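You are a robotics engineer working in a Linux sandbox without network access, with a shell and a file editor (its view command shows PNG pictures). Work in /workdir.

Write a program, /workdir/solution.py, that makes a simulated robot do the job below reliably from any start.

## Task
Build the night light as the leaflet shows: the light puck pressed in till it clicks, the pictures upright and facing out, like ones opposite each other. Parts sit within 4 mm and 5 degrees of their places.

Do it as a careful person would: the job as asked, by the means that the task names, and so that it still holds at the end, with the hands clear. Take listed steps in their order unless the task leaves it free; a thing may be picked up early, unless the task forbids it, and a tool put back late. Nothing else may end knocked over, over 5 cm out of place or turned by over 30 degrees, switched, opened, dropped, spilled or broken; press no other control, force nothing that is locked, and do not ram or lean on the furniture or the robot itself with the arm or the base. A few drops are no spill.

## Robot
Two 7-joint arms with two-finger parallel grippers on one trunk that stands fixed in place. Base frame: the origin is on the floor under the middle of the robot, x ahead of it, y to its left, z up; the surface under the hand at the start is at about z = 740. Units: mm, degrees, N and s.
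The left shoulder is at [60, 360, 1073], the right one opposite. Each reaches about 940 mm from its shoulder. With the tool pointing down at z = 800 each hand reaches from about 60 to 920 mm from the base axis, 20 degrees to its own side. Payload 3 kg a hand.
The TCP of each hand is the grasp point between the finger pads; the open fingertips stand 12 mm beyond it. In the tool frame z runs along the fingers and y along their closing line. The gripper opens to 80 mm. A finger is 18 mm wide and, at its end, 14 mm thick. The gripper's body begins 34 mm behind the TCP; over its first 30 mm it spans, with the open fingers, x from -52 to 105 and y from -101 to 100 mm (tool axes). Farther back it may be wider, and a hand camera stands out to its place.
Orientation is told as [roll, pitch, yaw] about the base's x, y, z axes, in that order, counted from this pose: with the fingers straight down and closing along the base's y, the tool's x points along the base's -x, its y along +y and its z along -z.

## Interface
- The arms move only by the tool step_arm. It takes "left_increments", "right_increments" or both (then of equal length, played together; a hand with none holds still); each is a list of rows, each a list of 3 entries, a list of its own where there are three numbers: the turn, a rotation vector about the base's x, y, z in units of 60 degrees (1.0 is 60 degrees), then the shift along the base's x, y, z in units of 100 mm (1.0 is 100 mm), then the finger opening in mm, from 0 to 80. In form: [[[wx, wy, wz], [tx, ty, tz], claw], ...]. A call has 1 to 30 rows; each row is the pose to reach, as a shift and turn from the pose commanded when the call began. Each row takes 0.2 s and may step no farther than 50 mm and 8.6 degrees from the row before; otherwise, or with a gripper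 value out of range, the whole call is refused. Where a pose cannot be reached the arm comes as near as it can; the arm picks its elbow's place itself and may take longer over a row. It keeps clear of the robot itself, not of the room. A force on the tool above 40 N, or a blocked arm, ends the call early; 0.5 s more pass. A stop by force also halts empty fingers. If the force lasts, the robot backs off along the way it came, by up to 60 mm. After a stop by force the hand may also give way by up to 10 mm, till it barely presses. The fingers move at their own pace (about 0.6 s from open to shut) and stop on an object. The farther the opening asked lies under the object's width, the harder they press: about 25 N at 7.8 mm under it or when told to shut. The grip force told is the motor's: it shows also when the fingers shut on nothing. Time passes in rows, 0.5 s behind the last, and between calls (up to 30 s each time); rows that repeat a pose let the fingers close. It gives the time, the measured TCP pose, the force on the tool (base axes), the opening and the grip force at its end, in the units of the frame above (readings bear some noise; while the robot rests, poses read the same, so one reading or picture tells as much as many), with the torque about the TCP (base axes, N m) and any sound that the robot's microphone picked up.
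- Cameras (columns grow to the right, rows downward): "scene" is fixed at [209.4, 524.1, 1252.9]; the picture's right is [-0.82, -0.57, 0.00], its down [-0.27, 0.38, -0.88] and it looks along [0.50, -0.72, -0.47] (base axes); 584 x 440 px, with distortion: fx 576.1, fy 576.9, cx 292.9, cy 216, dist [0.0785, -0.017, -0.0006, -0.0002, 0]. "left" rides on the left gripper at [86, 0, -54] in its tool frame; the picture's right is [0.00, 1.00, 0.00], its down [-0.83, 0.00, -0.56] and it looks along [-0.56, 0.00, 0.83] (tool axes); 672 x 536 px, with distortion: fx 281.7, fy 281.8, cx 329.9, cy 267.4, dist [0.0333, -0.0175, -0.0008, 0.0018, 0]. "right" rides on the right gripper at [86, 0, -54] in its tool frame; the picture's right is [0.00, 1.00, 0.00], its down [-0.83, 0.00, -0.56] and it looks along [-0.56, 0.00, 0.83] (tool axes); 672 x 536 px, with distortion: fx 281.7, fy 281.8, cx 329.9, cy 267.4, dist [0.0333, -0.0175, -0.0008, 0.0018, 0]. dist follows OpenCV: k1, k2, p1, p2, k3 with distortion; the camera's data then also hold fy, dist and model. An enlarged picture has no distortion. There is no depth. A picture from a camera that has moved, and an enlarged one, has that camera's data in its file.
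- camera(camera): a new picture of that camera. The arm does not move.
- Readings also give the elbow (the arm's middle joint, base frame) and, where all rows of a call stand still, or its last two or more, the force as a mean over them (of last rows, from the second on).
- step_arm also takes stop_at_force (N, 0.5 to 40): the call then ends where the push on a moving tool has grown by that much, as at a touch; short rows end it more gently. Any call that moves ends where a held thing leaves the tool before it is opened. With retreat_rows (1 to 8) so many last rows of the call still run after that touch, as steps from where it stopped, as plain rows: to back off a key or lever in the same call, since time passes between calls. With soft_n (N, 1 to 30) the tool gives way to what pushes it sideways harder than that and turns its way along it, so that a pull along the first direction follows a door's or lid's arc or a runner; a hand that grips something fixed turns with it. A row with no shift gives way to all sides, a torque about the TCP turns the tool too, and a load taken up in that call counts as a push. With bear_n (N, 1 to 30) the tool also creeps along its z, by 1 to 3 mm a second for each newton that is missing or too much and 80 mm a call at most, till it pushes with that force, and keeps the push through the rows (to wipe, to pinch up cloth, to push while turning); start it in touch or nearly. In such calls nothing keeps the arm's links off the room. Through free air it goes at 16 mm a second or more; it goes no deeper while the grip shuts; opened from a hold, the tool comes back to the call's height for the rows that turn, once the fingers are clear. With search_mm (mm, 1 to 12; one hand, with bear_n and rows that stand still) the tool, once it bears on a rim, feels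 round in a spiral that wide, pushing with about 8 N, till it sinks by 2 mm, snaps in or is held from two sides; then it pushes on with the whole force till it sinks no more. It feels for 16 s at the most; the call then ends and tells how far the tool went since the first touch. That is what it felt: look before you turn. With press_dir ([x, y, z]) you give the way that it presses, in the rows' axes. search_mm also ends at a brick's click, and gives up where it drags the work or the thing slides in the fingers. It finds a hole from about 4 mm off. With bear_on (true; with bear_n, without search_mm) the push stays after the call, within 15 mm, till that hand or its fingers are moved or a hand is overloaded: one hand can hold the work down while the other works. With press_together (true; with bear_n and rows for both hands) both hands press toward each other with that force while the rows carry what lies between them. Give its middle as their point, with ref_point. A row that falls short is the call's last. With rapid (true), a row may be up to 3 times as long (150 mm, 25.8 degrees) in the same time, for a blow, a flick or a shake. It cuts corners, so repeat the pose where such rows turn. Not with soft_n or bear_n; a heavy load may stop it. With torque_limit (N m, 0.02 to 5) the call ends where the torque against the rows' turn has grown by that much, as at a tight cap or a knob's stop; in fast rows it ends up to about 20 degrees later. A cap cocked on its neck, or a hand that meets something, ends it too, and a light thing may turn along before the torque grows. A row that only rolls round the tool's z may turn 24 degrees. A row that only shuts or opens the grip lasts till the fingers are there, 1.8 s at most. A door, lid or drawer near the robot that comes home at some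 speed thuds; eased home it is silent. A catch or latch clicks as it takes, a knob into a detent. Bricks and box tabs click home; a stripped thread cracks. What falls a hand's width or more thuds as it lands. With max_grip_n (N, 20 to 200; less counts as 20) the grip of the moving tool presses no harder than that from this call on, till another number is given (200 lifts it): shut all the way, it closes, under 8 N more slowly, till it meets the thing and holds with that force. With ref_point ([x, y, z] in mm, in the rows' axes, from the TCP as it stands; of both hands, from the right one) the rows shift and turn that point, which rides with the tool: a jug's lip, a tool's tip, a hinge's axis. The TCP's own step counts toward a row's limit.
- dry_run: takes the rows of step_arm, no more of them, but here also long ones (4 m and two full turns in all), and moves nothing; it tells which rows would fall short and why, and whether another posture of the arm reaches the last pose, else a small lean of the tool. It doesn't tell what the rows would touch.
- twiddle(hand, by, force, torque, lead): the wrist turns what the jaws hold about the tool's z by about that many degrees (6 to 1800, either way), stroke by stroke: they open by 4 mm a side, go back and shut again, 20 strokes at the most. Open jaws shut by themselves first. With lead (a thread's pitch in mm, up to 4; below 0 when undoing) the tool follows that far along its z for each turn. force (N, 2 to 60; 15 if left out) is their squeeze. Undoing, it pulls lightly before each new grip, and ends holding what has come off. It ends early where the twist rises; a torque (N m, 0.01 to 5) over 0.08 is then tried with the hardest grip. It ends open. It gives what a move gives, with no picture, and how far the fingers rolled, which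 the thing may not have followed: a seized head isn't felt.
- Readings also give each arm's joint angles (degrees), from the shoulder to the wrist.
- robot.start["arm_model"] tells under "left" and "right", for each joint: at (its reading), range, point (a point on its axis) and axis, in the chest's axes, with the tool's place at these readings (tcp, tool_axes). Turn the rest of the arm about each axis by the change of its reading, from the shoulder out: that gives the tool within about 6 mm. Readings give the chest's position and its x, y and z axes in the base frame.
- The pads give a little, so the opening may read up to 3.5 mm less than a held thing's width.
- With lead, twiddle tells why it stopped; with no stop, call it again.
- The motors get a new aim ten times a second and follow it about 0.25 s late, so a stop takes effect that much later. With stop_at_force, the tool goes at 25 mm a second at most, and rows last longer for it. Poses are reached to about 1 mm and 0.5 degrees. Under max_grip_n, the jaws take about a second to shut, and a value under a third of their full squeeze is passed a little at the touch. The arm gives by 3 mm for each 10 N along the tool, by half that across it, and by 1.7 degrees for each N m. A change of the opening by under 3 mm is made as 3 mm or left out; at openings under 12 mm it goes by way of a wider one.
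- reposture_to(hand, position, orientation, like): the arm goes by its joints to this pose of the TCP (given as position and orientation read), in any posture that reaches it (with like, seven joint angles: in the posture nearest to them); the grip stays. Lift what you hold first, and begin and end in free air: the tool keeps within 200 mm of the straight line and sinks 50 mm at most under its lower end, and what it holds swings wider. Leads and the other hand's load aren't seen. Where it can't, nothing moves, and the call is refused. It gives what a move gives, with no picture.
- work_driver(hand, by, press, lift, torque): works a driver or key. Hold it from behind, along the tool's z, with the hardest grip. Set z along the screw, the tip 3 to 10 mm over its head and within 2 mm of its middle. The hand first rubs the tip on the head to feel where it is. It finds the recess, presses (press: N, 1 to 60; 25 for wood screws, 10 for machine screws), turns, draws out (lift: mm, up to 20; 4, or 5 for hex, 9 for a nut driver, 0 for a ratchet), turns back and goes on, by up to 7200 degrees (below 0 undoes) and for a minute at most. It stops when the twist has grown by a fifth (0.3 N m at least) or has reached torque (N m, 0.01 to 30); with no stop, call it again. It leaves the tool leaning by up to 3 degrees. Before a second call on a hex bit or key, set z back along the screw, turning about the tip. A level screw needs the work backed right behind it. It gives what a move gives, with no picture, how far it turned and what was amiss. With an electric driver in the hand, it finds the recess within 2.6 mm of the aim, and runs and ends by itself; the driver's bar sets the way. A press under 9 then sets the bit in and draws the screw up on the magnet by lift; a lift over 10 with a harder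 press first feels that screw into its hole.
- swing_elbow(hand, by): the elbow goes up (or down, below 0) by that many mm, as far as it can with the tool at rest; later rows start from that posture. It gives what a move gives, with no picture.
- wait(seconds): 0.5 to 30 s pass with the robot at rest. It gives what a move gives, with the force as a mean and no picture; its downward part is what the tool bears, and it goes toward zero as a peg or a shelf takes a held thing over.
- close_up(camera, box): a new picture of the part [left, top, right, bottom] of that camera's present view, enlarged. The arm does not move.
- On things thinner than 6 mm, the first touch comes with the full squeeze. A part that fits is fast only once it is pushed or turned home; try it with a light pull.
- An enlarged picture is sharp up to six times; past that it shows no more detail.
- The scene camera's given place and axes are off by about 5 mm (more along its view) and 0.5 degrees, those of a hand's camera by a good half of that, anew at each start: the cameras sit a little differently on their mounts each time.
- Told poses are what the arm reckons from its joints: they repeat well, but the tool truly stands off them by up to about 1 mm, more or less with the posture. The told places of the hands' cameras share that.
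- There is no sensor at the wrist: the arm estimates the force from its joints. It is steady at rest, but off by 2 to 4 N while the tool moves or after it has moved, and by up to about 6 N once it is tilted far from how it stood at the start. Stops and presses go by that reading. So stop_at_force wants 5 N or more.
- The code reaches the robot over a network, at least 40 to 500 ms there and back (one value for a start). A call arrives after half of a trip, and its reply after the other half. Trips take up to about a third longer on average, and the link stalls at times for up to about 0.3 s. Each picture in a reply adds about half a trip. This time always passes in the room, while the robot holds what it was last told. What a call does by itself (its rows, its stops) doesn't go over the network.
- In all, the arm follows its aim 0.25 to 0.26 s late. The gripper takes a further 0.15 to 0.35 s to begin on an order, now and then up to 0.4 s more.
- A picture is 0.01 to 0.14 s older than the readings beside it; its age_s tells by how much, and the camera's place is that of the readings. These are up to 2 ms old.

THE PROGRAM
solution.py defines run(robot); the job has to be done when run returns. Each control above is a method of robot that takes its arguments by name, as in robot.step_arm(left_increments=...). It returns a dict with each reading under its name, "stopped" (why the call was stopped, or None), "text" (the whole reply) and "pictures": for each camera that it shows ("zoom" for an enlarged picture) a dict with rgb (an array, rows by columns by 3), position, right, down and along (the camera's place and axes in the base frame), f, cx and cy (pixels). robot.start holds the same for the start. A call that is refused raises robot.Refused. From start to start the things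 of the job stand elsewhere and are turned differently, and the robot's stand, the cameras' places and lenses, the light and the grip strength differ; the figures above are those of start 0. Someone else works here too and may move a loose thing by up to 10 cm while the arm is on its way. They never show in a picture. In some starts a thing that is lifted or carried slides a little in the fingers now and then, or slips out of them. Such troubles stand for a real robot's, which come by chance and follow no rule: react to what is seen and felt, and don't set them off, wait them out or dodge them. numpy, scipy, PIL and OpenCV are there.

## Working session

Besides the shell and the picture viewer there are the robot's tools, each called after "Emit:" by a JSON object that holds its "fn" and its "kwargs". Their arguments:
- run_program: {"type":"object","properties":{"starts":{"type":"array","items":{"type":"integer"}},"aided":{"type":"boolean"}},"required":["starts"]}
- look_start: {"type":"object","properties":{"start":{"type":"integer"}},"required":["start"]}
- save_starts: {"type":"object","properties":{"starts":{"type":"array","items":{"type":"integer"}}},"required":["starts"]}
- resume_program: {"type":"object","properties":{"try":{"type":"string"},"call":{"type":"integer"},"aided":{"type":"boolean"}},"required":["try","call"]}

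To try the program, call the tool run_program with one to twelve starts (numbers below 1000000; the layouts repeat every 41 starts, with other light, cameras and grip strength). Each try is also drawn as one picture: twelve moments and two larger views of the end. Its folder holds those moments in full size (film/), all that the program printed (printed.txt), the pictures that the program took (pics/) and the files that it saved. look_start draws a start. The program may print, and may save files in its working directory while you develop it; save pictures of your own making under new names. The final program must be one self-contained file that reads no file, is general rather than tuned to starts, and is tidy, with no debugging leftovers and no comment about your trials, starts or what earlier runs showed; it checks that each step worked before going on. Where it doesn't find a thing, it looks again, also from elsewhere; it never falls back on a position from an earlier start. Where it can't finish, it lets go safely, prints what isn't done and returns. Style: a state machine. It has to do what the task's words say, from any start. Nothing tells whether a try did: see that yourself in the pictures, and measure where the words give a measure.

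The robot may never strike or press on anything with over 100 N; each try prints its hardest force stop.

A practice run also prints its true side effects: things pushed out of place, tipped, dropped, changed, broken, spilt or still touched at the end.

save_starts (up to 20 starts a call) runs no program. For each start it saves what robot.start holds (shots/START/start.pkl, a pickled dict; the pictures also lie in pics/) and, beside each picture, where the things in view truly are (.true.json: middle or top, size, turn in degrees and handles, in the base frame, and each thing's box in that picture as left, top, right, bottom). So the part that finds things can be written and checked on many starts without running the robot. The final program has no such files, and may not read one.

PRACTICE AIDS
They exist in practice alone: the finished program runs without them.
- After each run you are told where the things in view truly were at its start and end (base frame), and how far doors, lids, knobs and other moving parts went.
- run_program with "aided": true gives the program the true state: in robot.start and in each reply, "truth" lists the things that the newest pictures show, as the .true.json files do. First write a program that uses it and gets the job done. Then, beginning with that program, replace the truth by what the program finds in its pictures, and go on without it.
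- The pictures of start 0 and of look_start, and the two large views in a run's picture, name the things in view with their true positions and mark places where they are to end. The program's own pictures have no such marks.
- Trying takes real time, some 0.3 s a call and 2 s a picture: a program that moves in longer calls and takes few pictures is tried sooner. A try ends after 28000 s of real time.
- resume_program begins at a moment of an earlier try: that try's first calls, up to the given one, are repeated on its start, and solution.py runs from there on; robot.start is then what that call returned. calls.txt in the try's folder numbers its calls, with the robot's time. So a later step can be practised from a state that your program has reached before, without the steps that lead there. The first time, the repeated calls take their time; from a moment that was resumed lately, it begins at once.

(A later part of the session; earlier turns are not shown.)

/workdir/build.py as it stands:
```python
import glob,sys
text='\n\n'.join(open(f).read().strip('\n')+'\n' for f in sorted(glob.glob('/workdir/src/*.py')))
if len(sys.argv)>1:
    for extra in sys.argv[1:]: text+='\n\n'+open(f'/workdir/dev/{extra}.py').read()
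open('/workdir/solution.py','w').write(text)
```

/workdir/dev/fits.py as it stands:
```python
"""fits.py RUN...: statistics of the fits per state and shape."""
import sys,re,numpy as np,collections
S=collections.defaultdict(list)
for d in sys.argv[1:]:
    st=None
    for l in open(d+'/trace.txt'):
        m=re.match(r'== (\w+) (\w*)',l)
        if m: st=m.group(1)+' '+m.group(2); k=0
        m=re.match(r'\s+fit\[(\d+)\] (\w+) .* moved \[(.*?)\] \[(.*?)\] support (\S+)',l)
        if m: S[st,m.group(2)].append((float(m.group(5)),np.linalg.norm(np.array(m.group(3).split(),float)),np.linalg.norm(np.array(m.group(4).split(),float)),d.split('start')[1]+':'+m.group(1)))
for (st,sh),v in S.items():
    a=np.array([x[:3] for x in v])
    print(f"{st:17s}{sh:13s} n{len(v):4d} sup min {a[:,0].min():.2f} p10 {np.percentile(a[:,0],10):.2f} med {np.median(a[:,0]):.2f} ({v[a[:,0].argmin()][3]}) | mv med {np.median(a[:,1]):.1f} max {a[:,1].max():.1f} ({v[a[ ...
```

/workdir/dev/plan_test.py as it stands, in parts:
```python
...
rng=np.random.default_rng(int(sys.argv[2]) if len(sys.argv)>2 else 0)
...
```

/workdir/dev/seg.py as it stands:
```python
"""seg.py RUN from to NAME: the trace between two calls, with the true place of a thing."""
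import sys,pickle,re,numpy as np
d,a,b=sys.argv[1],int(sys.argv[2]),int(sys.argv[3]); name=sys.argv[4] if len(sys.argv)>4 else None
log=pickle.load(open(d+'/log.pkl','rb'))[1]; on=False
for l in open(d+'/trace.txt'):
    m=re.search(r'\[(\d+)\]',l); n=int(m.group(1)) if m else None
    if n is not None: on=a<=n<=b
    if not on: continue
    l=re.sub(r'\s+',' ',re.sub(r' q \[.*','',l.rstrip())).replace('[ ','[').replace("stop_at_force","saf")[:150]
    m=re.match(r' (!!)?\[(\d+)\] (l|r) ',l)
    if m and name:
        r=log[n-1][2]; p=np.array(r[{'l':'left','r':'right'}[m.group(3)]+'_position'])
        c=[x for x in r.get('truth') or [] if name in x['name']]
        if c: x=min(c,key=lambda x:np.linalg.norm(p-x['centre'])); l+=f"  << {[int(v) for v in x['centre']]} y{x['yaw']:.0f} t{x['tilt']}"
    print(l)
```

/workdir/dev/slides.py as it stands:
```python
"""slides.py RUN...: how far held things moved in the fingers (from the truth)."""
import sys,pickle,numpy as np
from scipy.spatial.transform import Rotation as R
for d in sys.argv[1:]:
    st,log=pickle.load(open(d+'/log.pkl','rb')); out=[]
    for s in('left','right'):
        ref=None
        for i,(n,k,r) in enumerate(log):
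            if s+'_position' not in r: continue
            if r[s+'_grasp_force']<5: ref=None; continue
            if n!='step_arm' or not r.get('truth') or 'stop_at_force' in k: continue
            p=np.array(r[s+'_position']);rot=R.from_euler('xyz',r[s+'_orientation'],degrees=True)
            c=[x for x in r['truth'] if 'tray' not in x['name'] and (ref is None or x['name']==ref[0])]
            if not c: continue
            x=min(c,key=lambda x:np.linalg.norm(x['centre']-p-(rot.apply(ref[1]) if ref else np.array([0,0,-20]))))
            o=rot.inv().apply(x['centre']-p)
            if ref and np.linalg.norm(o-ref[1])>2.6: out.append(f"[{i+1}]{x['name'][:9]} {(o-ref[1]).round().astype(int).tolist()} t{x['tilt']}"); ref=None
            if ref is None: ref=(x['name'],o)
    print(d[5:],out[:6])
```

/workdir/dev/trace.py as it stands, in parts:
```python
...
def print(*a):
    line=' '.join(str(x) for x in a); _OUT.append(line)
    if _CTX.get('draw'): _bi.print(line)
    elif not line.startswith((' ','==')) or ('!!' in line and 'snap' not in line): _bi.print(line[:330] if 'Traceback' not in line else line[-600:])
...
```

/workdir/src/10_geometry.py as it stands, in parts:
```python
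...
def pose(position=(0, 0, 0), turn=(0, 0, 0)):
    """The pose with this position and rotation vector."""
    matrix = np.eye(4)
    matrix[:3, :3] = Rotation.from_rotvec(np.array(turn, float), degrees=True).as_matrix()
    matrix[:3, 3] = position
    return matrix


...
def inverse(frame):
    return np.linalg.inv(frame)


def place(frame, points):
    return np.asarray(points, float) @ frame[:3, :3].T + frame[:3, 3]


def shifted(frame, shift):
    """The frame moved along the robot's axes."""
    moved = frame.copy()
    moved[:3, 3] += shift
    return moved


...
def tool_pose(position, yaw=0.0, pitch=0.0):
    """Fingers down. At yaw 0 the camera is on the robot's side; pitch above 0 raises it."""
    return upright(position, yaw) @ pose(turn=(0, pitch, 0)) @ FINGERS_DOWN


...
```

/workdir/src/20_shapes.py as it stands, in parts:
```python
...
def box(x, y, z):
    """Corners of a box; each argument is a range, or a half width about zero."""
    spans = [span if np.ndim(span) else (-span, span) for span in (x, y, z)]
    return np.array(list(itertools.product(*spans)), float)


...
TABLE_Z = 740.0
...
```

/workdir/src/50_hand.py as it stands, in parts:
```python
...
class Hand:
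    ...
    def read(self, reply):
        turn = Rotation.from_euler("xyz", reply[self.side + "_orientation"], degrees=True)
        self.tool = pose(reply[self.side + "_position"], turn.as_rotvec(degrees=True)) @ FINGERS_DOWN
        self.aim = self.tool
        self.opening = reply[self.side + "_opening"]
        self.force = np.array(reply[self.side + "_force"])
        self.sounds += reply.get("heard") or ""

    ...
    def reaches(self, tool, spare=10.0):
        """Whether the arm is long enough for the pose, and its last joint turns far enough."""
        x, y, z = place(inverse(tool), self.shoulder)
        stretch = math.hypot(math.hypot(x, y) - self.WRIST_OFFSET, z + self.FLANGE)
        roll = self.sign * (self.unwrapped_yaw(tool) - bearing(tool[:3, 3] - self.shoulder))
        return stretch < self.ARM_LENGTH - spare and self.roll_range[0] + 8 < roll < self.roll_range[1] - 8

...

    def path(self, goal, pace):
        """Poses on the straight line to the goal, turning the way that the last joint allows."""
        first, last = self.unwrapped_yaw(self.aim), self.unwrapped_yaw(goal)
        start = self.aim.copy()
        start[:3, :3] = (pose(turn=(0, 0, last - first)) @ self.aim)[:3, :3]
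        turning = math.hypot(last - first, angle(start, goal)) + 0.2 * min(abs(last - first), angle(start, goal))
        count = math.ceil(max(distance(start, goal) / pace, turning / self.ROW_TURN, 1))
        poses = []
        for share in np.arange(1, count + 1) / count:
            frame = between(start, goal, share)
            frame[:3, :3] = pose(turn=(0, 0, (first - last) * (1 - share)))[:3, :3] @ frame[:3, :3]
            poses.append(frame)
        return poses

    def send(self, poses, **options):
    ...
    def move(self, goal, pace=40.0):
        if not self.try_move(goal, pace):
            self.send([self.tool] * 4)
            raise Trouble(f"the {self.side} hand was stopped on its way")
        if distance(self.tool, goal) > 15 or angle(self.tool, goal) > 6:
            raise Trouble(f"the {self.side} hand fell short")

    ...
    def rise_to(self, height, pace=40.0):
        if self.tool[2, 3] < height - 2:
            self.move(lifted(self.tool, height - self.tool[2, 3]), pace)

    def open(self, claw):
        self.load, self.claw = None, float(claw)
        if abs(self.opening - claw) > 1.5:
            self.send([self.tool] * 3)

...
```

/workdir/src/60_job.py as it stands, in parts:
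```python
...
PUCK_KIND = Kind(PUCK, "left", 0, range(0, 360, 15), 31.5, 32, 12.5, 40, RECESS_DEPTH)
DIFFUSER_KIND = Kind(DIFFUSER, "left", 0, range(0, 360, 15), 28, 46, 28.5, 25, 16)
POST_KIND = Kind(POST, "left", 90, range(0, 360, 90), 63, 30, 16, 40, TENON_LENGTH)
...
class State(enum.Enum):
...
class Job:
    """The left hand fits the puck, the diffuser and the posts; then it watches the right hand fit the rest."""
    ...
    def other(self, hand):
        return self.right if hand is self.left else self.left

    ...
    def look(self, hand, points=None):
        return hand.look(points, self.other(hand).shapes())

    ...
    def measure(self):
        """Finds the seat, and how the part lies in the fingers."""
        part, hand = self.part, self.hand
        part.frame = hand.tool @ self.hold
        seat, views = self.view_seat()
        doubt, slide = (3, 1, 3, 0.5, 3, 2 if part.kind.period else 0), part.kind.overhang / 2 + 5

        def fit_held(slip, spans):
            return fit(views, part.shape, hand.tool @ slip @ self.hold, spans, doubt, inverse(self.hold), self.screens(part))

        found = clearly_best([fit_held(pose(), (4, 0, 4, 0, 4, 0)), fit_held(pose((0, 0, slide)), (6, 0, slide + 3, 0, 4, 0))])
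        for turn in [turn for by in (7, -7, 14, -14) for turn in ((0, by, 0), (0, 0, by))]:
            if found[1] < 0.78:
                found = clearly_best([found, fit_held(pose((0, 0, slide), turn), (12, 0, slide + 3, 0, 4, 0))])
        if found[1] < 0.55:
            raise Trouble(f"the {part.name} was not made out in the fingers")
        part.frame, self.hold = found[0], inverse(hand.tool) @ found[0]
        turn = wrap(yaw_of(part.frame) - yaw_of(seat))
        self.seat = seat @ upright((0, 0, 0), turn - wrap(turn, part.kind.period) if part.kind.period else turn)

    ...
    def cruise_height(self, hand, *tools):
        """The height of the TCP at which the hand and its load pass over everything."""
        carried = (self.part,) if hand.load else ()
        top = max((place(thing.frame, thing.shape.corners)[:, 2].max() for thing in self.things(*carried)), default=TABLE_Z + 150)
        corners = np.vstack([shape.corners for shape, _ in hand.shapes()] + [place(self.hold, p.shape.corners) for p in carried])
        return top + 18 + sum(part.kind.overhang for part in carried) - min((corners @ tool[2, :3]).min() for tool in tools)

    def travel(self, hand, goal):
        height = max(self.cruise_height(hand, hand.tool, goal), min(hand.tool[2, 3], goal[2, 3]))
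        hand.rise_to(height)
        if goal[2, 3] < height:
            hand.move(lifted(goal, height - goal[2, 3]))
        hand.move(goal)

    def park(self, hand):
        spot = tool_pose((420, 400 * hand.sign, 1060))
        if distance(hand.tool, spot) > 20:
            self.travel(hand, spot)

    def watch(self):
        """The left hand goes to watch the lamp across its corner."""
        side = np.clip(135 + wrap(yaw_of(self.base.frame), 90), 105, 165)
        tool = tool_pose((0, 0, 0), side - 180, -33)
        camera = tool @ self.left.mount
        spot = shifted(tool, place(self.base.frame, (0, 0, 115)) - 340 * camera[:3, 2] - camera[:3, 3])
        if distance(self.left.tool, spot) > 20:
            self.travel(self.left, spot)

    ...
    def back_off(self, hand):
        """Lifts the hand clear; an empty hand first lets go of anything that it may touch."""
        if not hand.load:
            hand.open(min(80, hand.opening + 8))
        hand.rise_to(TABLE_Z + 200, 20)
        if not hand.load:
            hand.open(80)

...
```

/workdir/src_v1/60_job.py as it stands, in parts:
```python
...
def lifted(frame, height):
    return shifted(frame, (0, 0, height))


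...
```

Emit:
{"fn": "run_program", "kwargs": {"starts": [48,51,58,59,60,82,83,84], "aided": true}}

```text
start 48: the program ran to its end; ended at 563 s after 387 calls; force stops 0; side effects: none; picture: runs/015_start48/film.png
truly, at the start (base frame, mm): lamp base middle [736.0, -30.0, 750.0], turned 47.0 degrees; yellow diffuser middle [698.0, 208.0, 772.0], turned 92.0 degrees; lamp post middle [736.0, 246.0, 794.0], turned -90.0 degrees; lamp post middle [736.0, 202.0, 794.0], turned -90.0 degrees; lamp post middle [736.0, 158.0, 794.0], turned -90.0 degrees; lamp post middle [736.0, 114.0, 794.0], turned -90.0 degrees; whale panel middle [771.0, -260.0, 785.0], turned -114.0 degrees; jellyfish panel middle [729.0, -241.0, 785.0], turned -114.0 degrees; jellyfish panel middle [645.0, -204.0, 785.0], turned -114.0 degrees; whale panel middle [687.0, -223.0, 785.0], turned -114.0 degrees; lamp roof middle [661.0, -340.0, 768.0], turned -114.0 degrees; light puck middle [621.0, 237.0, 761.0], turned 69.0 degrees; beige lamp tray middle [681.0, 180.0, 749.0], turned -90.0 degrees; green lamp tray middle [682.0, -292.0, 751.0], turned -114.0 degrees; night light leaflet middle [1016.0, -6.0, 873.0], turned -102.0 degrees
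truly, at the end (base frame, mm): lamp base middle [683.0, -22.0, 750.0], turned 41.0 degrees; yellow diffuser middle [683.0, -23.0, 800.0], turned -107.0 degrees; lamp post middle [687.0, 40.0, 796.0], turned -139.0 degrees; lamp post middle [621.0, -18.0, 796.0], turned -50.0 degrees; lamp post middle [745.0, -26.0, 796.0], turned -49.0 degrees; lamp post middle [679.0, -85.0, 796.0], turned -48.0 degrees; whale panel middle [716.0, 6.0, 801.0], turned 131.0 degrees; jellyfish panel middle [654.0, 11.0, 801.0], turned -139.0 degrees; jellyfish panel middle [711.0, -56.0, 801.0], turned 41.0 degrees; whale panel middle [649.0, -52.0, 801.0], turned -49.0 degrees; lamp roof middle [683.0, -22.0, 862.0], turned -139.0 degrees; light puck middle [683.0, -22.0, 771.0], turned 66.0 degrees; green lamp tray middle [681.0, -292.0, 751.0], turned -113.0 degrees
The night light is built.

start 51: the program ran to its end; ended at 624 s after 399 calls; force stops 0; side effects: none; picture: runs/015_start51/film.png
truly, at the start (base frame, mm): lamp base middle [841.0, -80.0, 750.0], turned -70.0 degrees; yellow diffuser middle [675.0, 63.0, 772.0], turned 161.0 degrees; lamp post middle [767.0, 198.0, 794.0], turned -94.0 degrees; lamp post middle [763.0, 154.0, 794.0], turned -94.0 degrees; lamp post middle [760.0, 110.0, 794.0], turned -94.0 degrees; lamp post middle [757.0, 66.0, 794.0], turned -94.0 degrees; whale panel middle [803.0, -255.0, 785.0], turned -86.0 degrees; jellyfish panel middle [757.0, -258.0, 785.0], turned -86.0 degrees; jellyfish panel middle [665.0, -264.0, 785.0], turned -86.0 degrees; whale panel middle [711.0, -261.0, 785.0], turned -86.0 degrees; lamp roof middle [742.0, -377.0, 768.0], turned -86.0 degrees; light puck middle [670.0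, 179.0, 761.0], turned -94.0 degrees; beige lamp tray middle [707.0, 136.0, 749.0], turned -94.0 degrees; green lamp tray middle [739.0, -325.0, 751.0], turned -86.0 degrees
truly, at the end (base frame, mm): lamp base middle [655.0, -54.0, 750.0], turned -71.0 degrees; yellow diffuser middle [655.0, -55.0, 800.0], turned 150.0 degrees; lamp post middle [599.0, -27.0, 796.0], turned -71.0 degrees; lamp post middle [628.0, -110.0, 796.0], turned 19.0 degrees; lamp post middle [682.0, 2.0, 796.0], turned 19.0 degrees; lamp post middle [711.0, -81.0, 796.0], turned 20.0 degrees; whale panel middle [640.0, -12.0, 801.0], turned -161.0 degrees; jellyfish panel middle [613.0, -69.0, 801.0], turned -70.0 degrees; whale panel middle [669.0, -96.0, 801.0], turned 19.0 degrees; lamp roof middle [656.0, -54.0, 862.0], turned -161.0 degrees; light puck middle [655.0, -54.0, 771.0], turned -105.0 degrees
truly, parts that move: brown mailer tuck flap turns from 90 (shut) to 0 (open) degrees: 0 at the start, 0 to 0 on the way, 0 at the end
LOCATE: the puck is not where it was
The night light is built.

start 58: the program ran to its end; ended at 560 s after 361 calls; force stops 0; side effects: none; picture: runs/015_start58/film.png
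truly, at the start (base frame, mm): lamp base middle [628.0, 9.0, 750.0], turned -135.0 degrees; yellow diffuser middle [574.0, 209.0, 772.0], turned 10.0 degrees; lamp post middle [686.0, 296.0, 794.0], turned -90.0 degrees; lamp post middle [686.0, 252.0, 794.0], turned -90.0 degrees; lamp post middle [686.0, 208.0, 794.0], turned -90.0 degrees; lamp post middle [686.0, 164.0, 794.0], turned -90.0 degrees; whale panel middle [704.0, -163.0, 785.0], turned -78.0 degrees; jellyfish panel middle [659.0, -172.0, 785.0], turned -78.0 degrees; jellyfish panel middle [569.0, -191.0, 785.0], turned -78.0 degrees; whale panel middle [614.0, -182.0, 785.0], turned -78.0 degrees; lamp roof middle [661.0, -292.0, 768.0], turned -78.0 degrees; light puck middle [591.0, 270.0, 761.0], turned -90.0 degrees; beige lamp tray middle [631.0, 230.0, 749.0], turned -90.0 degrees; green lamp tray middle [650.0, -242.0, 751.0], turned -78.0 degrees
truly, at the end (base frame, mm): lamp base middle [629.0, 8.0, 750.0], turned -135.0 degrees; yellow diffuser middle [630.0, 8.0, 800.0], turned 10.0 degrees; lamp post middle [629.0, 70.0, 796.0], turned -135.0 degrees; lamp post middle [567.0, 8.0, 796.0], turned -47.0 degrees; lamp post middle [691.0, 8.0, 796.0], turned -45.0 degrees; lamp post middle [629.0, -54.0, 796.0], turned -45.0 degrees; whale panel middle [660.0, 40.0, 801.0], turned 135.0 degrees; jellyfish panel middle [599.0, 39.0, 801.0], turned -135.0 degrees; jellyfish panel middle [660.0, -23.0, 801.0], turned 45.0 degrees; whale panel middle [599.0, -24.0, 801.0], turned -45.0 degrees; lamp roof middle [629.0, 7.0, 862.0], turned -135.0 degrees; light puck middle [629.0, 8.0, 771.0], turned -91.0 degrees; beige lamp tray middle [629.0, 231.0, 749.0], turned -90.0 degrees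; green lamp tray middle [649.0, -242.0, 751.0], turned -79.0 degrees
The night light is built.

start 59: the program ran to its end; ended at 532 s after 381 calls; force stops 0; side effects: none; picture: runs/015_start59/film.png
truly, at the start (base frame, mm): lamp base middle [702.0, -125.0, 750.0], turned -88.0 degrees; yellow diffuser middle [582.0, 27.0, 772.0], turned -7.0 degrees; lamp post middle [676.0, 146.0, 794.0], turned -103.0 degrees; lamp post middle [666.0, 103.0, 794.0], turned -103.0 degrees; lamp post middle [656.0, 60.0, 794.0], turned -103.0 degrees; lamp post middle [646.0, 17.0, 794.0], turned -103.0 degrees; whale panel middle [713.0, -322.0, 785.0], turned -78.0 degrees; jellyfish panel middle [668.0, -331.0, 785.0], turned -78.0 degrees; jellyfish panel middle [578.0, -350.0, 785.0], turned -78.0 degrees; whale panel middle [623.0, -340.0, 785.0], turned -78.0 degrees; lamp roof middle [670.0, -451.0, 768.0], turned -78.0 degrees; light puck middle [568.0, 123.0, 761.0], turned 6.0 degrees; green lamp tray middle [659.0, -400.0, 751.0], turned -78.0 degrees; beige lamp tray middle [608.0, 94.0, 749.0], turned -103.0 degrees
truly, at the end (base frame, mm): lamp base middle [623.0, -97.0, 750.0], turned -91.0 degrees; yellow diffuser middle [624.0, -98.0, 800.0], turned -68.0 degrees; lamp post middle [580.0, -52.0, 796.0], turned -92.0 degrees; lamp post middle [578.0, -140.0, 796.0], turned -1.0 degrees; lamp post middle [668.0, -54.0, 796.0], turned -1.0 degrees; lamp post middle [666.0, -142.0, 796.0], turned 0.0 degrees; whale panel middle [625.0, -53.0, 801.0], turned 179.0 degrees; jellyfish panel middle [579.0, -97.0, 801.0], turned -91.0 degrees; whale panel middle [622.0, -142.0, 801.0], turned -1.0 degrees; lamp roof middle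 [624.0, -97.0, 862.0], turned -91.0 degrees; light puck middle [623.0, -97.0, 771.0], turned 5.0 degrees; green lamp tray middle [658.0, -400.0, 751.0], turned -78.0 degrees
The night light is built.

start 60: the program ran to its end; ended at 498 s after 407 calls; force stops 0; side effects: none; picture: runs/015_start60/film.png
truly, at the start (base frame, mm): lamp base middle [706.0, -153.0, 750.0], turned -85.0 degrees; yellow diffuser middle [596.0, 26.0, 772.0], turned -83.0 degrees; lamp post middle [676.0, 143.0, 794.0], turned -83.0 degrees; lamp post middle [682.0, 100.0, 794.0], turned -83.0 degrees; lamp post middle [688.0, 56.0, 794.0], turned -83.0 degrees; lamp post middle [693.0, 12.0, 794.0], turned -83.0 degrees; whale panel middle [704.0, -342.0, 785.0], turned -96.0 degrees; jellyfish panel middle [658.0, -338.0, 785.0], turned -96.0 degrees; jellyfish panel middle [567.0, -328.0, 785.0], turned -96.0 degrees; whale panel middle [612.0, -333.0, 785.0], turned -96.0 degrees; lamp roof middle [623.0, -453.0, 768.0], turned -96.0 degrees; light puck middle [585.0, 106.0, 761.0], turned -83.0 degrees; beige lamp tray middle [630.0, 71.0, 749.0], turned -83.0 degrees; green lamp tray middle [628.0, -401.0, 751.0], turned -96.0 degrees
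truly, at the end (base frame, mm): lamp base middle [606.0, -115.0, 750.0], turned -87.0 degrees; yellow diffuser middle [606.0, -115.0, 800.0], turned -104.0 degrees; lamp post middle [559.0, -73.0, 796.0], turned -87.0 degrees; lamp post middle [564.0, -161.0, 796.0], turned 3.0 degrees; lamp post middle [648.0, -69.0, 796.0], turned 3.0 degrees; lamp post middle [652.0, -157.0, 796.0], turned 3.0 degrees; whale panel middle [603.0, -71.0, 801.0], turned -177.0 degrees; jellyfish panel middle [561.0, -117.0, 801.0], turned -87.0 degrees; jellyfish panel middle [650.0, -113.0, 801.0], turned 93.0 degrees; whale panel middle [608.0, -159.0, 801.0], turned 3.0 degrees; lamp roof middle [605.0, -115.0, 862.0], turned -87.0 degrees; light puck middle [606.0, -115.0, 771.0], turned -100.0 degrees; green lamp tray middle [628.0, -401.0, 751.0], turned -96.0 degrees
  !![366] r [ 622.6 -452.8  813.1] [-0.1  0.2 84.3] F [-1.   1.3 -0.4] o 0.0 19.0  stopped in row 3 (right hand): the held thing left the tool; the commanded pose is now the measured one  q [-30  30  19 122 -19  31 -81]
GRASP: the right hand lost its part
The night light is built.

start 82: the program ran to its end; ended at 603 s after 385 calls; force stops 0; side effects: none; picture: runs/015_start82/film.png
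truly, at the start (base frame, mm): lamp base middle [661.0, -70.0, 750.0], turned -162.0 degrees; yellow diffuser middle [629.0, 130.0, 772.0], turned -28.0 degrees; lamp post middle [695.0, 247.0, 794.0], turned -99.0 degrees; lamp post middle [688.0, 204.0, 794.0], turned -99.0 degrees; lamp post middle [681.0, 160.0, 794.0], turned -99.0 degrees; lamp post middle [674.0, 117.0, 794.0], turned -99.0 degrees; whale panel middle [725.0, -257.0, 785.0], turned -106.0 degrees; jellyfish panel middle [680.0, -244.0, 785.0], turned -106.0 degrees; jellyfish panel middle [592.0, -219.0, 785.0], turned -106.0 degrees; whale panel middle [636.0, -232.0, 785.0], turned -106.0 degrees; lamp roof middle [626.0, -351.0, 768.0], turned -106.0 degrees; light puck middle [644.0, 202.0, 761.0], turned -10.0 degrees; beige lamp tray middle [630.0, 190.0, 749.0], turned -99.0 degrees; green lamp tray middle [640.0, -301.0, 751.0], turned -106.0 degrees; night light leaflet middle [964.0, 8.0, 873.0], turned -79.0 degrees
truly, at the end (base frame, mm): lamp base middle [651.0, -64.0, 750.0], turned -161.0 degrees; yellow diffuser middle [651.0, -64.0, 800.0], turned -39.0 degrees; lamp post middle [595.0, -37.0, 796.0], turned -71.0 degrees; lamp post middle [623.0, -120.0, 796.0], turned 19.0 degrees; lamp post middle [678.0, -9.0, 796.0], turned 18.0 degrees; lamp post middle [706.0, -92.0, 796.0], turned 19.0 degrees; whale panel middle [637.0, -22.0, 801.0], turned -162.0 degrees; jellyfish panel middle [609.0, -78.0, 801.0], turned -71.0 degrees; jellyfish panel middle [693.0, -50.0, 801.0], turned 109.0 degrees; whale panel middle [665.0, -106.0, 801.0], turned 18.0 degrees; lamp roof middle [651.0, -64.0, 863.0], turned -161.0 degrees; light puck middle [651.0, -64.0, 771.0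], turned 162.0 degrees; green lamp tray middle [639.0, -301.0, 751.0], turned -106.0 degrees; beige lamp tray middle [630.0, 190.0, 749.0], turned -99.0 degrees
The night light is built.

start 83: the program ran to its end; ended at 511 s after 384 calls; force stops 0; side effects: none; picture: runs/015_start83/film.png
truly, at the start (base frame, mm): lamp base middle [741.0, -25.0, 750.0], turned -140.0 degrees; yellow diffuser middle [678.0, 180.0, 772.0], turned 11.0 degrees; lamp post middle [780.0, 293.0, 794.0], turned -93.0 degrees; lamp post middle [778.0, 249.0, 794.0], turned -93.0 degrees; lamp post middle [776.0, 206.0, 794.0], turned -93.0 degrees; lamp post middle [774.0, 162.0, 794.0], turned -93.0 degrees; whale panel middle [826.0, -207.0, 785.0], turned -97.0 degrees; jellyfish panel middle [780.0, -201.0, 785.0], turned -97.0 degrees; jellyfish panel middle [689.0, -190.0, 785.0], turned -97.0 degrees; whale panel middle [735.0, -196.0, 785.0], turned -97.0 degrees; lamp roof middle [743.0, -316.0, 768.0], turned -97.0 degrees; light puck middle [684.0, 272.0, 761.0], turned -93.0 degrees; green lamp tray middle [749.0, -264.0, 751.0], turned -97.0 degrees; beige lamp tray middle [722.0, 230.0, 749.0], turned -93.0 degrees
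truly, at the end (base frame, mm): lamp base middle [700.0, 6.0, 750.0], turned -139.0 degrees; yellow diffuser middle [700.0, 6.0, 800.0], turned 7.0 degrees; lamp post middle [638.0, 10.0, 796.0], turned -139.0 degrees; lamp post middle [696.0, -57.0, 796.0], turned -50.0 degrees; lamp post middle [704.0, 68.0, 796.0], turned -49.0 degrees; lamp post middle [762.0, 1.0, 796.0], turned -49.0 degrees; whale panel middle [672.0, 40.0, 801.0], turned -139.0 degrees; jellyfish panel middle [667.0, -23.0, 801.0], turned -49.0 degrees; jellyfish panel middle [734.0, 34.0, 801.0], turned 131.0 degrees; whale panel middle [730.0, -28.0, 801.0], turned 41.0 degrees; lamp roof middle [700.0, 6.0, 862.0], turned -139.0 degrees; light puck middle [700.0, 6.0, 771.0], turned -96.0 degrees
The night light is built.

start 84: the program ran to its end; ended at 539 s after 371 calls; force stops 0; side effects: none; picture: runs/015_start84/film.png
truly, at the start (base frame, mm): lamp base middle [621.0, 22.0, 750.0], turned 173.0 degrees; yellow diffuser middle [616.0, 178.0, 772.0], turned -148.0 degrees; lamp post middle [689.0, 298.0, 794.0], turned -86.0 degrees; lamp post middle [692.0, 254.0, 794.0], turned -86.0 degrees; lamp post middle [695.0, 210.0, 794.0], turned -86.0 degrees; lamp post middle [699.0, 166.0, 794.0], turned -86.0 degrees; whale panel middle [700.0, -149.0, 785.0], turned -90.0 degrees; jellyfish panel middle [654.0, -149.0, 785.0], turned -90.0 degrees; jellyfish panel middle [562.0, -149.0, 785.0], turned -90.0 degrees; whale panel middle [608.0, -149.0, 785.0], turned -90.0 degrees; lamp roof middle [631.0, -267.0, 768.0], turned -90.0 degrees; light puck middle [596.0, 265.0, 761.0], turned -86.0 degrees; green lamp tray middle [631.0, -215.0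, 751.0], turned -90.0 degrees; beige lamp tray middle [639.0, 228.0, 749.0], turned -86.0 degrees
truly, at the end (base frame, mm): lamp base middle [619.0, 21.0, 750.0], turned -163.0 degrees; yellow diffuser middle [619.0, 21.0, 800.0], turned -146.0 degrees; lamp post middle [564.0, 51.0, 796.0], turned -72.0 degrees; lamp post middle [589.0, -33.0, 796.0], turned 18.0 degrees; lamp post middle [649.0, 76.0, 796.0], turned 16.0 degrees; lamp post middle [673.0, -9.0, 796.0], turned 16.0 degrees; whale panel middle [607.0, 64.0, 801.0], turned -164.0 degrees; jellyfish panel middle [576.0, 9.0, 801.0], turned -74.0 degrees; jellyfish panel middle [661.0, 34.0, 801.0], turned 107.0 degrees; whale panel middle [632.0, -21.0, 801.0], turned 16.0 degrees; lamp roof middle [618.0, 22.0, 863.0], turned -164.0 degrees; light puck middle [619.0, 21.0, 771.0], turned -84.0 degrees; beige lamp tray middle [639.0, 228.0, 749.0], turned -85.0 degrees; green lamp tray middle [630.0, -215.0, 751.0], turned -89.0 degrees
The night light is built.
```

```bash
cd /workdir; python3 dev/judge.py runs/015* | grep -v -E 'leaflet|spool|coil|hub|lamp base|parts tray' | cut -c1-200 | head -30; python3 dev/slides.py runs/015* | cut -c1-200; python3 dev/fits.py runs/015* | grep -E 'align|check|locate|grasp' | cut -c1-150
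```

```text
## 015_start48 OK (13 seen) ['57:snap'] calls 387 t 562.6 {'withdraw': 1}
## 015_start51 OK (12 seen) ['65:snap'] calls 399 t 624.3 {'locate': 12, 'make_room': 3, 'next_part': 13, 'survey': 2, 'withdraw': 1}
      [24] light puck [649, 126, 761] yaw -95 tilt 0
## 015_start58 OK (14 seen) ['37:snap'] calls 361 t 559.4 {'withdraw': 1}
## 015_start59 OK (13 seen) ['58:snap'] calls 381 t 532.4 {'withdraw': 1}
## 015_start60 OK (13 seen) ['55:snap'] calls 407 t 497.7 {'grasp': 12, 'locate': 12, 'make_room': 3, 'next_part': 13, 'survey': 2, 'withdraw': 1}
## 015_start82 OK (14 seen) ['56:snap'] calls 385 t 602.5 {'withdraw': 1}
## 015_start83 OK (12 seen) ['56:snap'] calls 384 t 510.6 {'withdraw': 1}
## 015_start84 OK (14 seen) ['54:snap'] calls 371 t 539.4 {'withdraw': 1}
015_start48 ['[301]jellyfish [7, 0, -23] t0', '[303]jellyfish [2, -1, -5] t0']
015_start51 ['[212]lamp post [1, -1, -21] t0']
015_start58 []
015_start59 ['[267]whale pan [0, -1, -4] t1']
015_start60 ['[366]lamp roof [0, -1, -25] t0']
015_start82 ['[367]lamp roof [0, 0, -3] t0']
015_start83 []
015_start84 []
locate puck      PUCK          n  12 sup min 0.04 p10 0.22 med 0.81 (51:25) | mv med 1.8 max 25.4 (51:26) | rot max 0.0 (48:26)
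grasp puck       PUCK          n   8 sup min 0.83 p10 0.84 med 0.90 (84:31) | mv med 0.3 max 0.5 (82:32) | rot max 0.0 (48:31)
align puck       BASE          n  16 sup min 0.93 p10 0.94 med 0.96 (48:39) | mv med 0.6 max 3.0 (48:39) | rot max 2.0 (58:22)
align puck       PUCK          n  32 sup min 0.61 p10 0.72 med 0.93 (83:42) | mv med 1.3 max 7.8 (59:39) | rot max 7.3 (84:43)
locate diffuser  DIFFUSER      n   8 sup min 0.83 p10 0.83 med 0.86 (59:66) | mv med 2.8 max 4.4 (48:65) | rot max 0.0 (48:65)
grasp diffuser   DIFFUSER      n   8 sup min 0.77 p10 0.88 med 1.00 (48:74) | mv med 0.2 max 0.5 (51:77) | rot max 0.0 (48:74)
align diffuser   BASE          n  17 sup min 0.86 p10 0.92 med 0.97 (48:86) | mv med 0.8 max 2.6 (60:78) | rot max 0.2 (82:77)
align diffuser   DIFFUSER      n  34 sup min 0.61 p10 0.68 med 0.97 (83:78) | mv med 7.6 max 19.1 (82:81) | rot max 3.3 (60:79)
check diffuser   BASE          n   8 sup min 0.87 p10 0.93 med 0.97 (48:97) | mv med 0.7 max 1.4 (59:95) | rot max 0.1 (58:73)
check diffuser   DIFFUSER      n  16 sup min 0.83 p10 0.86 med 0.95 (60:93) | mv med 3.5 max 7.0 (60:93) | rot max 2.1 (60:93)
locate post      POST          n  32 sup min 0.84 p10 0.89 med 0.92 (83:121) | mv med 2.3 max 5.3 (83:185) | rot max 2.7 (83:151)
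grasp post       POST          n  32 sup min 0.77 p10 0.82 med 0.91 (83:156) | mv med 0.5 max 2.7 (48:104) | rot max 0.6 (84:188)
align post       BASE          n  67 sup min 0.91 p10 0.93 med 0.97 (48:213) | mv med 0.6 max 2.1 (82:107) | rot max 0.1 (82:204)
align post       POST          n 134 sup min 0.59 p10 0.76 med 0.86 (51:217) | mv med 4.2 max 19.5 (84:104) | rot max 4.5 (82:205)
check post       BASE          n  32 sup min 0.91 p10 0.92 med 0.97 (58:101) | mv med 0.7 max 1.6 (84:116) | rot max 0.5 (48:223)
check post       POST          n  64 sup min 0.79 p10 0.92 med 0.94 (60:124) | mv med 3.4 max 8.4 (60:124) | rot max 1.1 (60:124)
locate panel     PANEL         n  32 sup min 0.91 p10 0.97 med 0.99 (82:284) | mv med 2.9 max 5.6 (60:216) | rot max 0.8 (83:218)
grasp panel      PANEL         n  32 sup min 0.96 p10 0.99 med 1.00 (51:313) | mv med 0.6 max 2.1 (82:290) | rot max 0.3 (60:223)
align panel      GATE          n 128 sup min 0.69 p10 0.88 med 0.93 (84:264) | mv med 1.2 max 2.9 (48:244) | rot max 0.7 (58:214)
align panel      PANEL         n 128 sup min 0.49 p10 0.89 med 0.94 (48:306) | mv med 8.0 max 16.8 (84:325) | rot max 1.1 (59:270)
check panel      BASE          n  32 sup min 0.86 p10 0.91 med 0.97 (60:317) | mv med 1.3 max 1.9 (58:290) | rot max 0.2 (59:248)
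check panel      GATE          n  64 sup min 0.76 p10 0.86 med 0.91 (60:319) | mv med 0.8 max 2.4 (48:353) | rot max 0.6 (58:230)
check panel      PANEL         n  64 sup min 0.75 p10 0.86 med 0.97 (58:262) | mv med 1.9 max 6.2 (58:292) | rot max 0.9 (48:289)
locate roof      ROOF          n  13 sup min 0.63 p10 0.63 med 0.90 (48:356) | mv med 2.7 max 4.0 (60:377) | rot max 0.9 (83:355)
grasp roof       ROOF          n   9 sup min 0.69 p10 0.71 med 0.90 (82:360) | mv med 1.2 max 1.8 (82:360) | rot max 0.1 (48:361)
align roof       CORNER_POSTS  n  16 sup min 0.87 p10 0.92 med 0.94 (58:343) | mv med 1.3 max 2.9 (48:375) | rot max 0.4 (83:372)
align roof       ROOF          n  40 sup min 0.32 p10 0.46 med 0.86 (58:343) | mv med 5.8 max 10.7 (58:343) | rot max 7.2 (58:343)
check roof       BASE          n   8 sup min 0.94 p10 0.95 med 0.98 (60:403) | mv med 1.3 max 2.1 (60:403) | rot max 0.1 (60:403)
check roof       CORNER_POSTS  n   8 sup min 0.94 p10 0.95 med 0.98 (83:382) | mv med 1.4 max 2.2 (59:379) | rot max 0.3 (83:382)
check roof       ROOF          n  16 sup min 0.83 p10 0.83 med 0.94 (60:405) | mv med 3.1 max 6.3 (48:385) | rot max 0.5 (82:383)
```

```bash
cd /workdir; python3 dev/seg.py runs/015_start48 300 313 jelly | grep -v GATE | cut -c1-165; python3 dev/seg.py runs/015_start51 211 224 post | grep -v BASE | cut -c1-165; python3 dev/seg.py runs/015_start58 340 348 roof | cut -c1-165; grep -h -A4 '== locate roof' runs/015*/trace.txt | grep ROOF | cut -c1-140
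```

```text
 [300] r [729.9 -239.8 808.3] [0.3 13.9 66.7] F [-2.3 -0.3 2.7] o 3.1 27.3 {'max_grip_n': 40}   << [729, -241, 785] y-113 t0
 [301] r [729.3 -240.6 832.7] [-0.2 14.2 66.1] F [-1.7 0.1 0.7] o 2.9 26.5   << [729, -241, 785] y-114 t0
== carry panel [301] cpu 22
 [302] r [728.5 -240.5 946.8] [-0.1 14.2 66.2] F [-1.1 -0.2 -0.6] o 2.2 27.3   << [729, -241, 900] y-114 t0
 [303] r [655.2 10.2 948.1] [-0.2 14.1 41.5] F [-1.2 -1.2 0. ] o 1.8 26.7   << [656, 10, 895] y-138 t0
 [304] r [654.4 10.7 947.6] [-0.1 14.1 41.1] F [-0.9 -1.1 -0.3] o 1.8 27.1   << [655, 10, 895] y-139 t0
== align panel [304] cpu 22
 fit[306] PANEL at [653.78 10.67 880.4 ] yaw -48.4 lean [0.12 0.43] moved [-0.61 0.12 -3.2 ] [0.26 0.42 0.47] support 0.49
 fit[306] PANEL at [654.35 10.46 854.7 ] yaw -48.8 lean [0.05 -0.2 ] moved [2.7 2.34 -14.36] [0.19 -0.21 0.03] support 0.91
 [307] r [653.4 10.7 943.4] [-0.1 14.1 41.1] F [-2.2 -0.9 -0.1] o 1.8 27.0   << [654, 10, 891] y-139 t0
 fit[309] PANEL at [653.3 10.41 850.44] yaw -48.9 lean [-0. -0.14] moved [-0.05 -0.06 -0.06] [-0.05 0.06 -0.01] support 0.84
 fit[309] PANEL at [653.3 10.41 850.45] yaw -48.9 lean [0. -0.14] moved [2.69 2.37 14.5 ] [-0.05 0.06 -0.01] support 0.84
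 [310] r [653. 11.5 943.2] [0.4 14. 41.2] F [-2.9 -1.3 0.1] o 1.8 26.7   << [653, 11, 891] y-139 t0
== insert panel [310] cpu 23
 [311] r [653. 11.3 934. ] [-0.1 14.1 41.1] F [-1.3 -0.2 2.2] o 1.8 27.1 {'saf': 8}   << [653, 11, 882] y-139 t0
 [312] r [653. 10.4 857.3] [-0.1 14.2 41.6] F [-0.1 -1.4 0.8] o 1.8 27.0 {'saf': 10}   << [653, 10, 805] y-138 t0
 [313] r [653.9 12.3 854. ] [-0.2 14.2 41.1] F [0.1 -1. 8.2] o 1.8 26.9 {'saf': 8}   << [654, 12, 801] y-139 t0
 [211] l [767.4 198.2 820.6] [-0.1 -0.1 -5.1] F [0.1 0.5 1.5] o 15.9 30.7 {'max_grip_n': 40}   << [767, 199, 794] y-95 t0
 [212] l [766.9 198.4 844.4] [-0.1 0. -4.6] F [-0.4 0.8 -0.6] o 15.7 30.8   << [767, 198, 797] y-95 t0
== carry post [212] cpu 22
 [213] l [767.4 198.2 961.2] [-0.1 0.1 -4.6] F [-0.3 0.9 -0.4] o 15.7 31.2   << [767, 198, 914] y-95 t0
 [214] l [598.7 -25.8 961.2] [0.4 -0.2 19.1] F [-1.1 1.1 -0.5] o 15.7 31.0   << [599, -25, 913] y-71 t0
 [215] l [598.8 -26.7 875.7] [-0.1 -0.2 19. ] F [-0.7 -0.2 0.8] o 15.4 30.7   << [599, -27, 827] y-71 t0
== align post [215] cpu 22
 fit[217] POST at [600.29 -26.28 817.59] yaw 18.7 lean [0.57 -1.75] moved [1.24 0.45 4.89] [0.61 -1.53 -0.33] support 0.59
 fit[217] POST at [596.01 -27.66 795.89] yaw 19.2 lean [-1.2 3.41] moved [-3.1 -0.92 -0.81] [-1.16 3.63 0.17] support 0.89
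 [218] l [597.4 -27. 858.4] [-0.3 -3.7 19.1] F [0.1 -0.2 1.2] o 15.4 30.8   << [600, -26, 810] y-71 t4
 fit[220] POST at [600.42 -26.44 778.22] yaw 18.7 lean [0.06 -1.19] moved [1.1 0.2 -0.34] [0.31 -1.23 -0.53] support 0.83
 fit[220] POST at [601.75 -26.08 775.41] yaw 18.1 lean [0.57 -2.64] moved [1.44 0.3 12.82] [0.84 -2.67 -1.15] support 0.88
 [221] l [598.8 -26.8 861.4] [0.3 -1.2 20. ] F [-1.5 0.1 -0.2] o 15.4 31.2   << [599, -26, 813] y-70 t1
 fit[223] POST at [600.18 -25.85 776.6 ] yaw 19.9 lean [0.62 -1. ] moved [0.74 0.38 -1.69] [0.29 -0.93 0.89] support 0.91
 fit[223] POST at [599.36 -26.26 778.3 ] yaw 18.9 lean [0.3 0. ] moved [-0.36 -0.22 15.99] [-0.02 0.08 -0.13] support 0.85
 [224] l [599.1 -26.7 862.3] [-0.2 0. 19.4] F [-0.9 0.4 0.7] o 15.4 31.7   << [599, -27, 814] y-71 t0
 [340] r [630.1 6.5 911.9] [0. 0.3 44.7] F [-0.1 -0.4 -2. ] o 20.7 40.3   << [629, 6, 891] y-135 t0
 [341] r [628.7 7.5 911.4] [0.1 0.3 44.9] F [0.2 -0.1 -1.3] o 20.7 40.5   << [628, 7, 890] y-135 t0
== align roof [341] cpu 22
 fit[343] CORNER_POSTS at [629.38 7.21 760.41] yaw -45.1 lean [-0. -0.] moved [0.36 0.52 1.15] [-0. -0. 0.12] support 0.87
 fit[343] ROOF at [628.16 6.96 865.35] yaw -45.2 lean [0.04 0.19] moved [-0.32 -0.42 -1.05] [0.18 -0.1 -0.08] support 0.77
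 fit[343] ROOF at [628.16 6.96 865.35] yaw -45.2 lean [0.04 0.19] moved [-0.28 -0.41 5.95] [0.18 -0.1 -0.08] support 0.77
 fit[343] ROOF at [628.16 6.96 865.35] yaw -45.2 lean [0.04 0.19] moved [3.6 3.46 5.58] [5.12 -5.05 -0.1 ] support 0.77
 fit[343] ROOF at [625.83 5.33 864.89] yaw -51.3 lean [-1.56 3.04] moved [-2.61 -2.04 5.49] [-1.39 2.76 0.84] support 0.50
 fit[343] ROOF at [628.16 6.97 865.35] yaw -45.2 lean [0.04 0.19] moved [-4.17 -4.28 5.65] [-4.76 4.86 -0.07] support 0.77
 fit[343] ROOF at [626.87 5.16 865.56] yaw -39.5 lean [1.95 -2.13] moved [-1.57 -2.21 6.16] [2.12 -2.39 -1.39] support 0.46
 fit[343] ROOF at [626.25 5.14 856.66] yaw -45.2 lean [-6.84 6.78] moved [5.52 5.44 -4.14] [3.17 -3.43 -0.07] support 0.32
 fit[343] ROOF at [623.11 4.68 865.59] yaw -58.1 lean [-2.3 5.03] moved [-5.33 -2.69 6.19] [-2.11 4.77 1.06] support 0.37
 fit[343] ROOF at [629.59 8.12 865.58] yaw -45.3 lean [9.37 -9.52] moved [-6.57 -6.94 4.9 ] [-0.34 0.14 -0.2 ] support 0.43
 fit[343] ROOF at [629.46 8.97 866.3 ] yaw -31.6 lean [4.24 -3.28] moved [1.02 1.6 6.9 ] [4.39 -3.55 -0.44] support 0.32
 [344] r [629. 7. 895.] [-0.4 0.1 44.9] F [1. 0.6 0.4] o 20.7 40.2   << [629, 7, 874] y-135 t0
 fit[346] CORNER_POSTS at [629.41 7.25 760.7 ] yaw -45.1 lean [-0. -0.] moved [0.39 0.56 1.44] [-0. -0. 0.11] support 0.92
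 fit[346] ROOF at [628.88 6.2 848.88] yaw -45.1 lean [-0.13 -0.11] moved [0.02 -0.1 -0.07] [0.04 0.19 0.04] support 0.82
 fit[346] ROOF at [628.88 6.2 848.88] yaw -45.1 lean [-0.13 -0.11] moved [-0.01 -0.05 6.93] [0.04 0.19 0.04] support 0.82
 [347] r [629. 7.3 896. ] [-0.1 -0.4 44.9] F [1. 0.2 -0.7] o 20.7 40.5   << [629, 7, 875] y-135 t0
 [348] r [629. 7. 894.7] [0.1 0.3 44.9] F [0.9 -0.7 0. ] o 20.7 40.2   << [628, 7, 874] y-135 t0
    fit[356] ROOF at [ 661.82 -337.73  744.81] yaw -23.4 lean [-0.  0.] moved [3.   1.46 0.65] [-0.    0.    0.05] support 0.63
    fit[357] ROOF at [ 661.21 -339.54  744.57] yaw -23.4 lean [-0.  0.] moved [ 2.39 -0.35  0.42] [-0.    0.    0.05] support 0.92
    fit[371] ROOF at [ 742.75 -376.16  745.24] yaw 3.5 lean [0. 0.] moved [-0.18  2.69  1.04] [0.   0.   0.09] support 0.91
    fit[327] ROOF at [ 659.49 -291.79  744.7 ] yaw 11.4 lean [0. 0.] moved [0.78 2.22 0.74] [ 0.    0.   -0.31] support 0.97
    fit[350] ROOF at [ 669.03 -451.83  743.73] yaw 11.5 lean [0. 0.] moved [ 1.71  1.75 -0.3 ] [ 0.   -0.   -0.22] support 0.98
    fit[354] ROOF at [ 622.95 -450.95  744.21] yaw -5.6 lean [0. 0.] moved [3.21 2.28 0.28] [-0.    0.    0.04] support 0.77
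    fit[355] ROOF at [ 622.89 -453.04  743.95] yaw -5.6 lean [-0.  0.] moved [3.15 0.18 0.02] [-0.    0.    0.02] support 0.84
    fit[377] ROOF at [ 623.11 -453.53  744.41] yaw -5.5 lean [-0.  0.] moved [ 3.9  -0.79  0.43] [-0.    0.    0.08] support 0.90
    fit[352] ROOF at [ 625.39 -348.77  743.81] yaw -15.4 lean [-0.  0.] moved [ 0.08  2.86 -0.18] [-0.    0.    0.04] support 0.63
    fit[353] ROOF at [ 625.01 -350.6   743.75] yaw -15.5 lean [0. 0.] moved [-0.3   1.02 -0.23] [ 0.    0.   -0.01] support 0.89
    fit[355] ROOF at [ 741.39 -314.1   744.29] yaw -6.0 lean [0. 0.] moved [0.1  0.05 0.65] [0.   0.   0.92] support 0.93
    fit[342] ROOF at [ 631.76 -265.33  743.32] yaw 0.9 lean [-0.  0.] moved [ 2.28  1.38 -0.54] [-0.   -0.    0.74] support 0.64
    fit[343] ROOF at [ 630.77 -267.99  745.  ] yaw 0.9 lean [-0.  0.] moved [ 1.29 -1.29  1.14] [0.  0.  0.7] support 0.92
```

```bash
cd /workdir; python3 - <<'E'
p='src/60_job.py'; s=open(p).read()
def rep(a,b,cnt=1):
    global s
    assert s.count(a)==cnt,(a,s.count(a))
    s=s.replace(a,b)
rep('''        tool = tool_pose((0, 0, 0), side - 180, -33)
        camera = tool @ self.left.mount
        spot = shifted(tool, place(self.base.frame, (0, 0, 115)) - 340 * camera[:3, 2] - camera[:3, 3])
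''','''        spot = self.left.aimed(place(self.base.frame, (0, 0, 115)), 340, side - 180, -33)
''')
rep('''fit_held(pose((0, 0, slide)), (6, 0, slide + 3, 0, 4, 0))])
        for turn in [turn for by in (7, -7, 14, -14) for turn in ((0, by, 0), (0, 0, by))]:''','''fit_held(pose((0, 0, slide)), (8, 0, slide + 3, 0, 0, 0))])
        for turn in [(0, 0, 0)] + [turn for by in (7, -7, 14, -14) for turn in ((0, by, 0), (0, 0, by))]:''')
open(p,'w').write(s)
p='src/50_hand.py'; s=open(p).read()
rep('''    def path(self''','''    def aimed(self, point, span, yaw, pitch):
        """The tool pose, turned like this, from which the camera looks at the point from so far away."""
        tool = tool_pose((0, 0, 0), yaw, pitch)
        return shifted(tool, point - place(tool @ self.mount, (0, 0, span)))

    def path(self''')
open(p,'w').write(s)
E
cat > dev/drops.py <<'E'
# ---- development only: drops parts and photographs them ----
import random as _rnd
_NAME={'puck':'light puck','diffuser':'yellow diffuser','post':'lamp post','panel':'panel','roof':'lamp roof'}
_DATA=[]
def _drop_carry(self):
    part,hand=self.part,self.hand; rng=self.rng
    if part.kind is POST_KIND and rng.random()<0.25 or part.kind in (PUCK_KIND,DIFFUSER_KIND) and rng.random()<0.25: return _carry(self)
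    start=hand.tool; goal=self.base.frame@part.seat@inverse(self.hold); top=self.cruise_height(hand,start); u=rng.random()
    if u<0.55: at=shifted(start,(rng.uniform(-3,3),rng.uniform(-3,3),rng.uniform(15,top-start[2,3]))); hand.rise_to(at[2,3]); hand.move(at)
    else:
        hand.rise_to(top); f=rng.uniform(0.1,1); at=shifted(hand.tool,(*(f*(goal-start)[:2,3]),0)); hand.move(at)
    before=[x['centre'] for x in _CTX['truth']]; where=hand.tool@self.hold
    hand.open(part.kind.width+5); hand.send([hand.tool]*5); hand.rise_to(TABLE_Z+230); hand.open(80)
    n0=_CTX['n']; part.frame=None; tr=[]; wide=[]
    for spots in self.SURVEY_SPOTS[:2]:
        for h in (hand,self.other(hand)):
            x,y,pitch=spots[h is self.right]; self.travel(h,tool_pose((x,y,1070),0,pitch))
        for h in self.hands.values(): self.look(h); wide.append(_CTX['n']); tr+=_CTX['truth']
    known=[place(p.frame,p.shape.corners.mean(axis=0)) for p in self.parts if p.frame is not None and p.kind is part.kind]+[d['true']['centre'] for d in _DATA if d['name']==part.name and d['true']]
    c=[x for x in tr if _NAME[part.name] in x['name'] and all(np.linalg.norm(np.array(x['centre'])-k)>(22 if part.kind is POST_KIND else 12) for k in known)]
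    true=c[0] if c else None; close=[]
    if true:
        self.park(self.other(hand)); P=np.array(true['centre'])
        for yaw in (70,-20,-110,-180):
            t=hand.aimed(P,280,yaw*hand.sign,0); t=lifted(t,max(0,915-t[2,3]))
            if hand.reaches(t,2):
                self.travel(hand,t); self.look(hand,P+box(65,65,45)); close.append(_CTX['n'])
    _DATA.append(dict(name=part.name,index=self.parts.index(part),where=where,true=true,wide=wide,close=close,base=self.base.frame,trays=[t.frame for t in self.trays],frames=[p.frame for p in self.parts],colour=part.colour))
    _pk.dump(_DATA,open('drops.pkl','wb'))
    print('drop',part.name,np.round(where[:3,3]),'->',true and (true['centre'],true['yaw'],true['tilt']))
    self.gone.append(part); return State.NEXT_PART
def _next(self):
    if not hasattr(self,'gone'): self.gone=[]; self.rng=_rnd.Random(int(self.base.frame[0,3]*100))
    part=next((p for p in self.parts if not p.fitted and p not in self.gone),None)
    if part is None: return State.WITHDRAW
    self.part,self.hand=part,self.hands[part.kind.side]; self.park(self.other(self.hand)); return State.LOCATE
_carry=Job.carry; Job.carry=_drop_carry; Job.next_part=_next
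_survey=Job.survey
def _skip(self):
    if not hasattr(self,'gone'): return _survey(self)
    self.hand.load=None; self.back_off(self.hand); self.gone.append(self.part); return State.NEXT_PART
Job.survey=_skip
E
python3 build.py trace drops; timeout 200 python3 dev/plan_test.py 1 2>&1 | cut -c1-150 | head -21
```

```text
0 ok slide [-10.  10.] 0 puck:26 diffuser:26 0.2s
1 ok slide [-50.  20.] 0 0.3s
2 ok slide [0. 0.] 24 0.2s
3 ok slide [10.  0.] 24 diffuser:26 0.4s
4 ok slide [-60.  10.] 18 0.6s
5 ok  0.1s
6 ok slide [-10.   0.] 6 0.2s
7 ok slide [-60.   0.] 6 diffuser:14 0.6s
8 ok slide [-80.  30.] 0 diffuser:14 0.4s
9 ok slide [-90.   0.] 0 0.6s
10 ok slide [-190.   20.] 0 2.0s
11 ok slide [-50.  20.] 0 0.3s
12 ok slide [-80.  40.] 0 diffuser:26 0.4s
13 ok slide [-80.  50.] 18 puck:26 0.7s
14 ok  0.0s
15 ok slide [-40.  10.] 6 0.3s
16 ok  puck:26 0.0s
17 ok  0.0s
18 ok slide [-90.  20.] 0 0.7s
19 ok slide [-90.  50.] 0 0.8s
0 of 20
```

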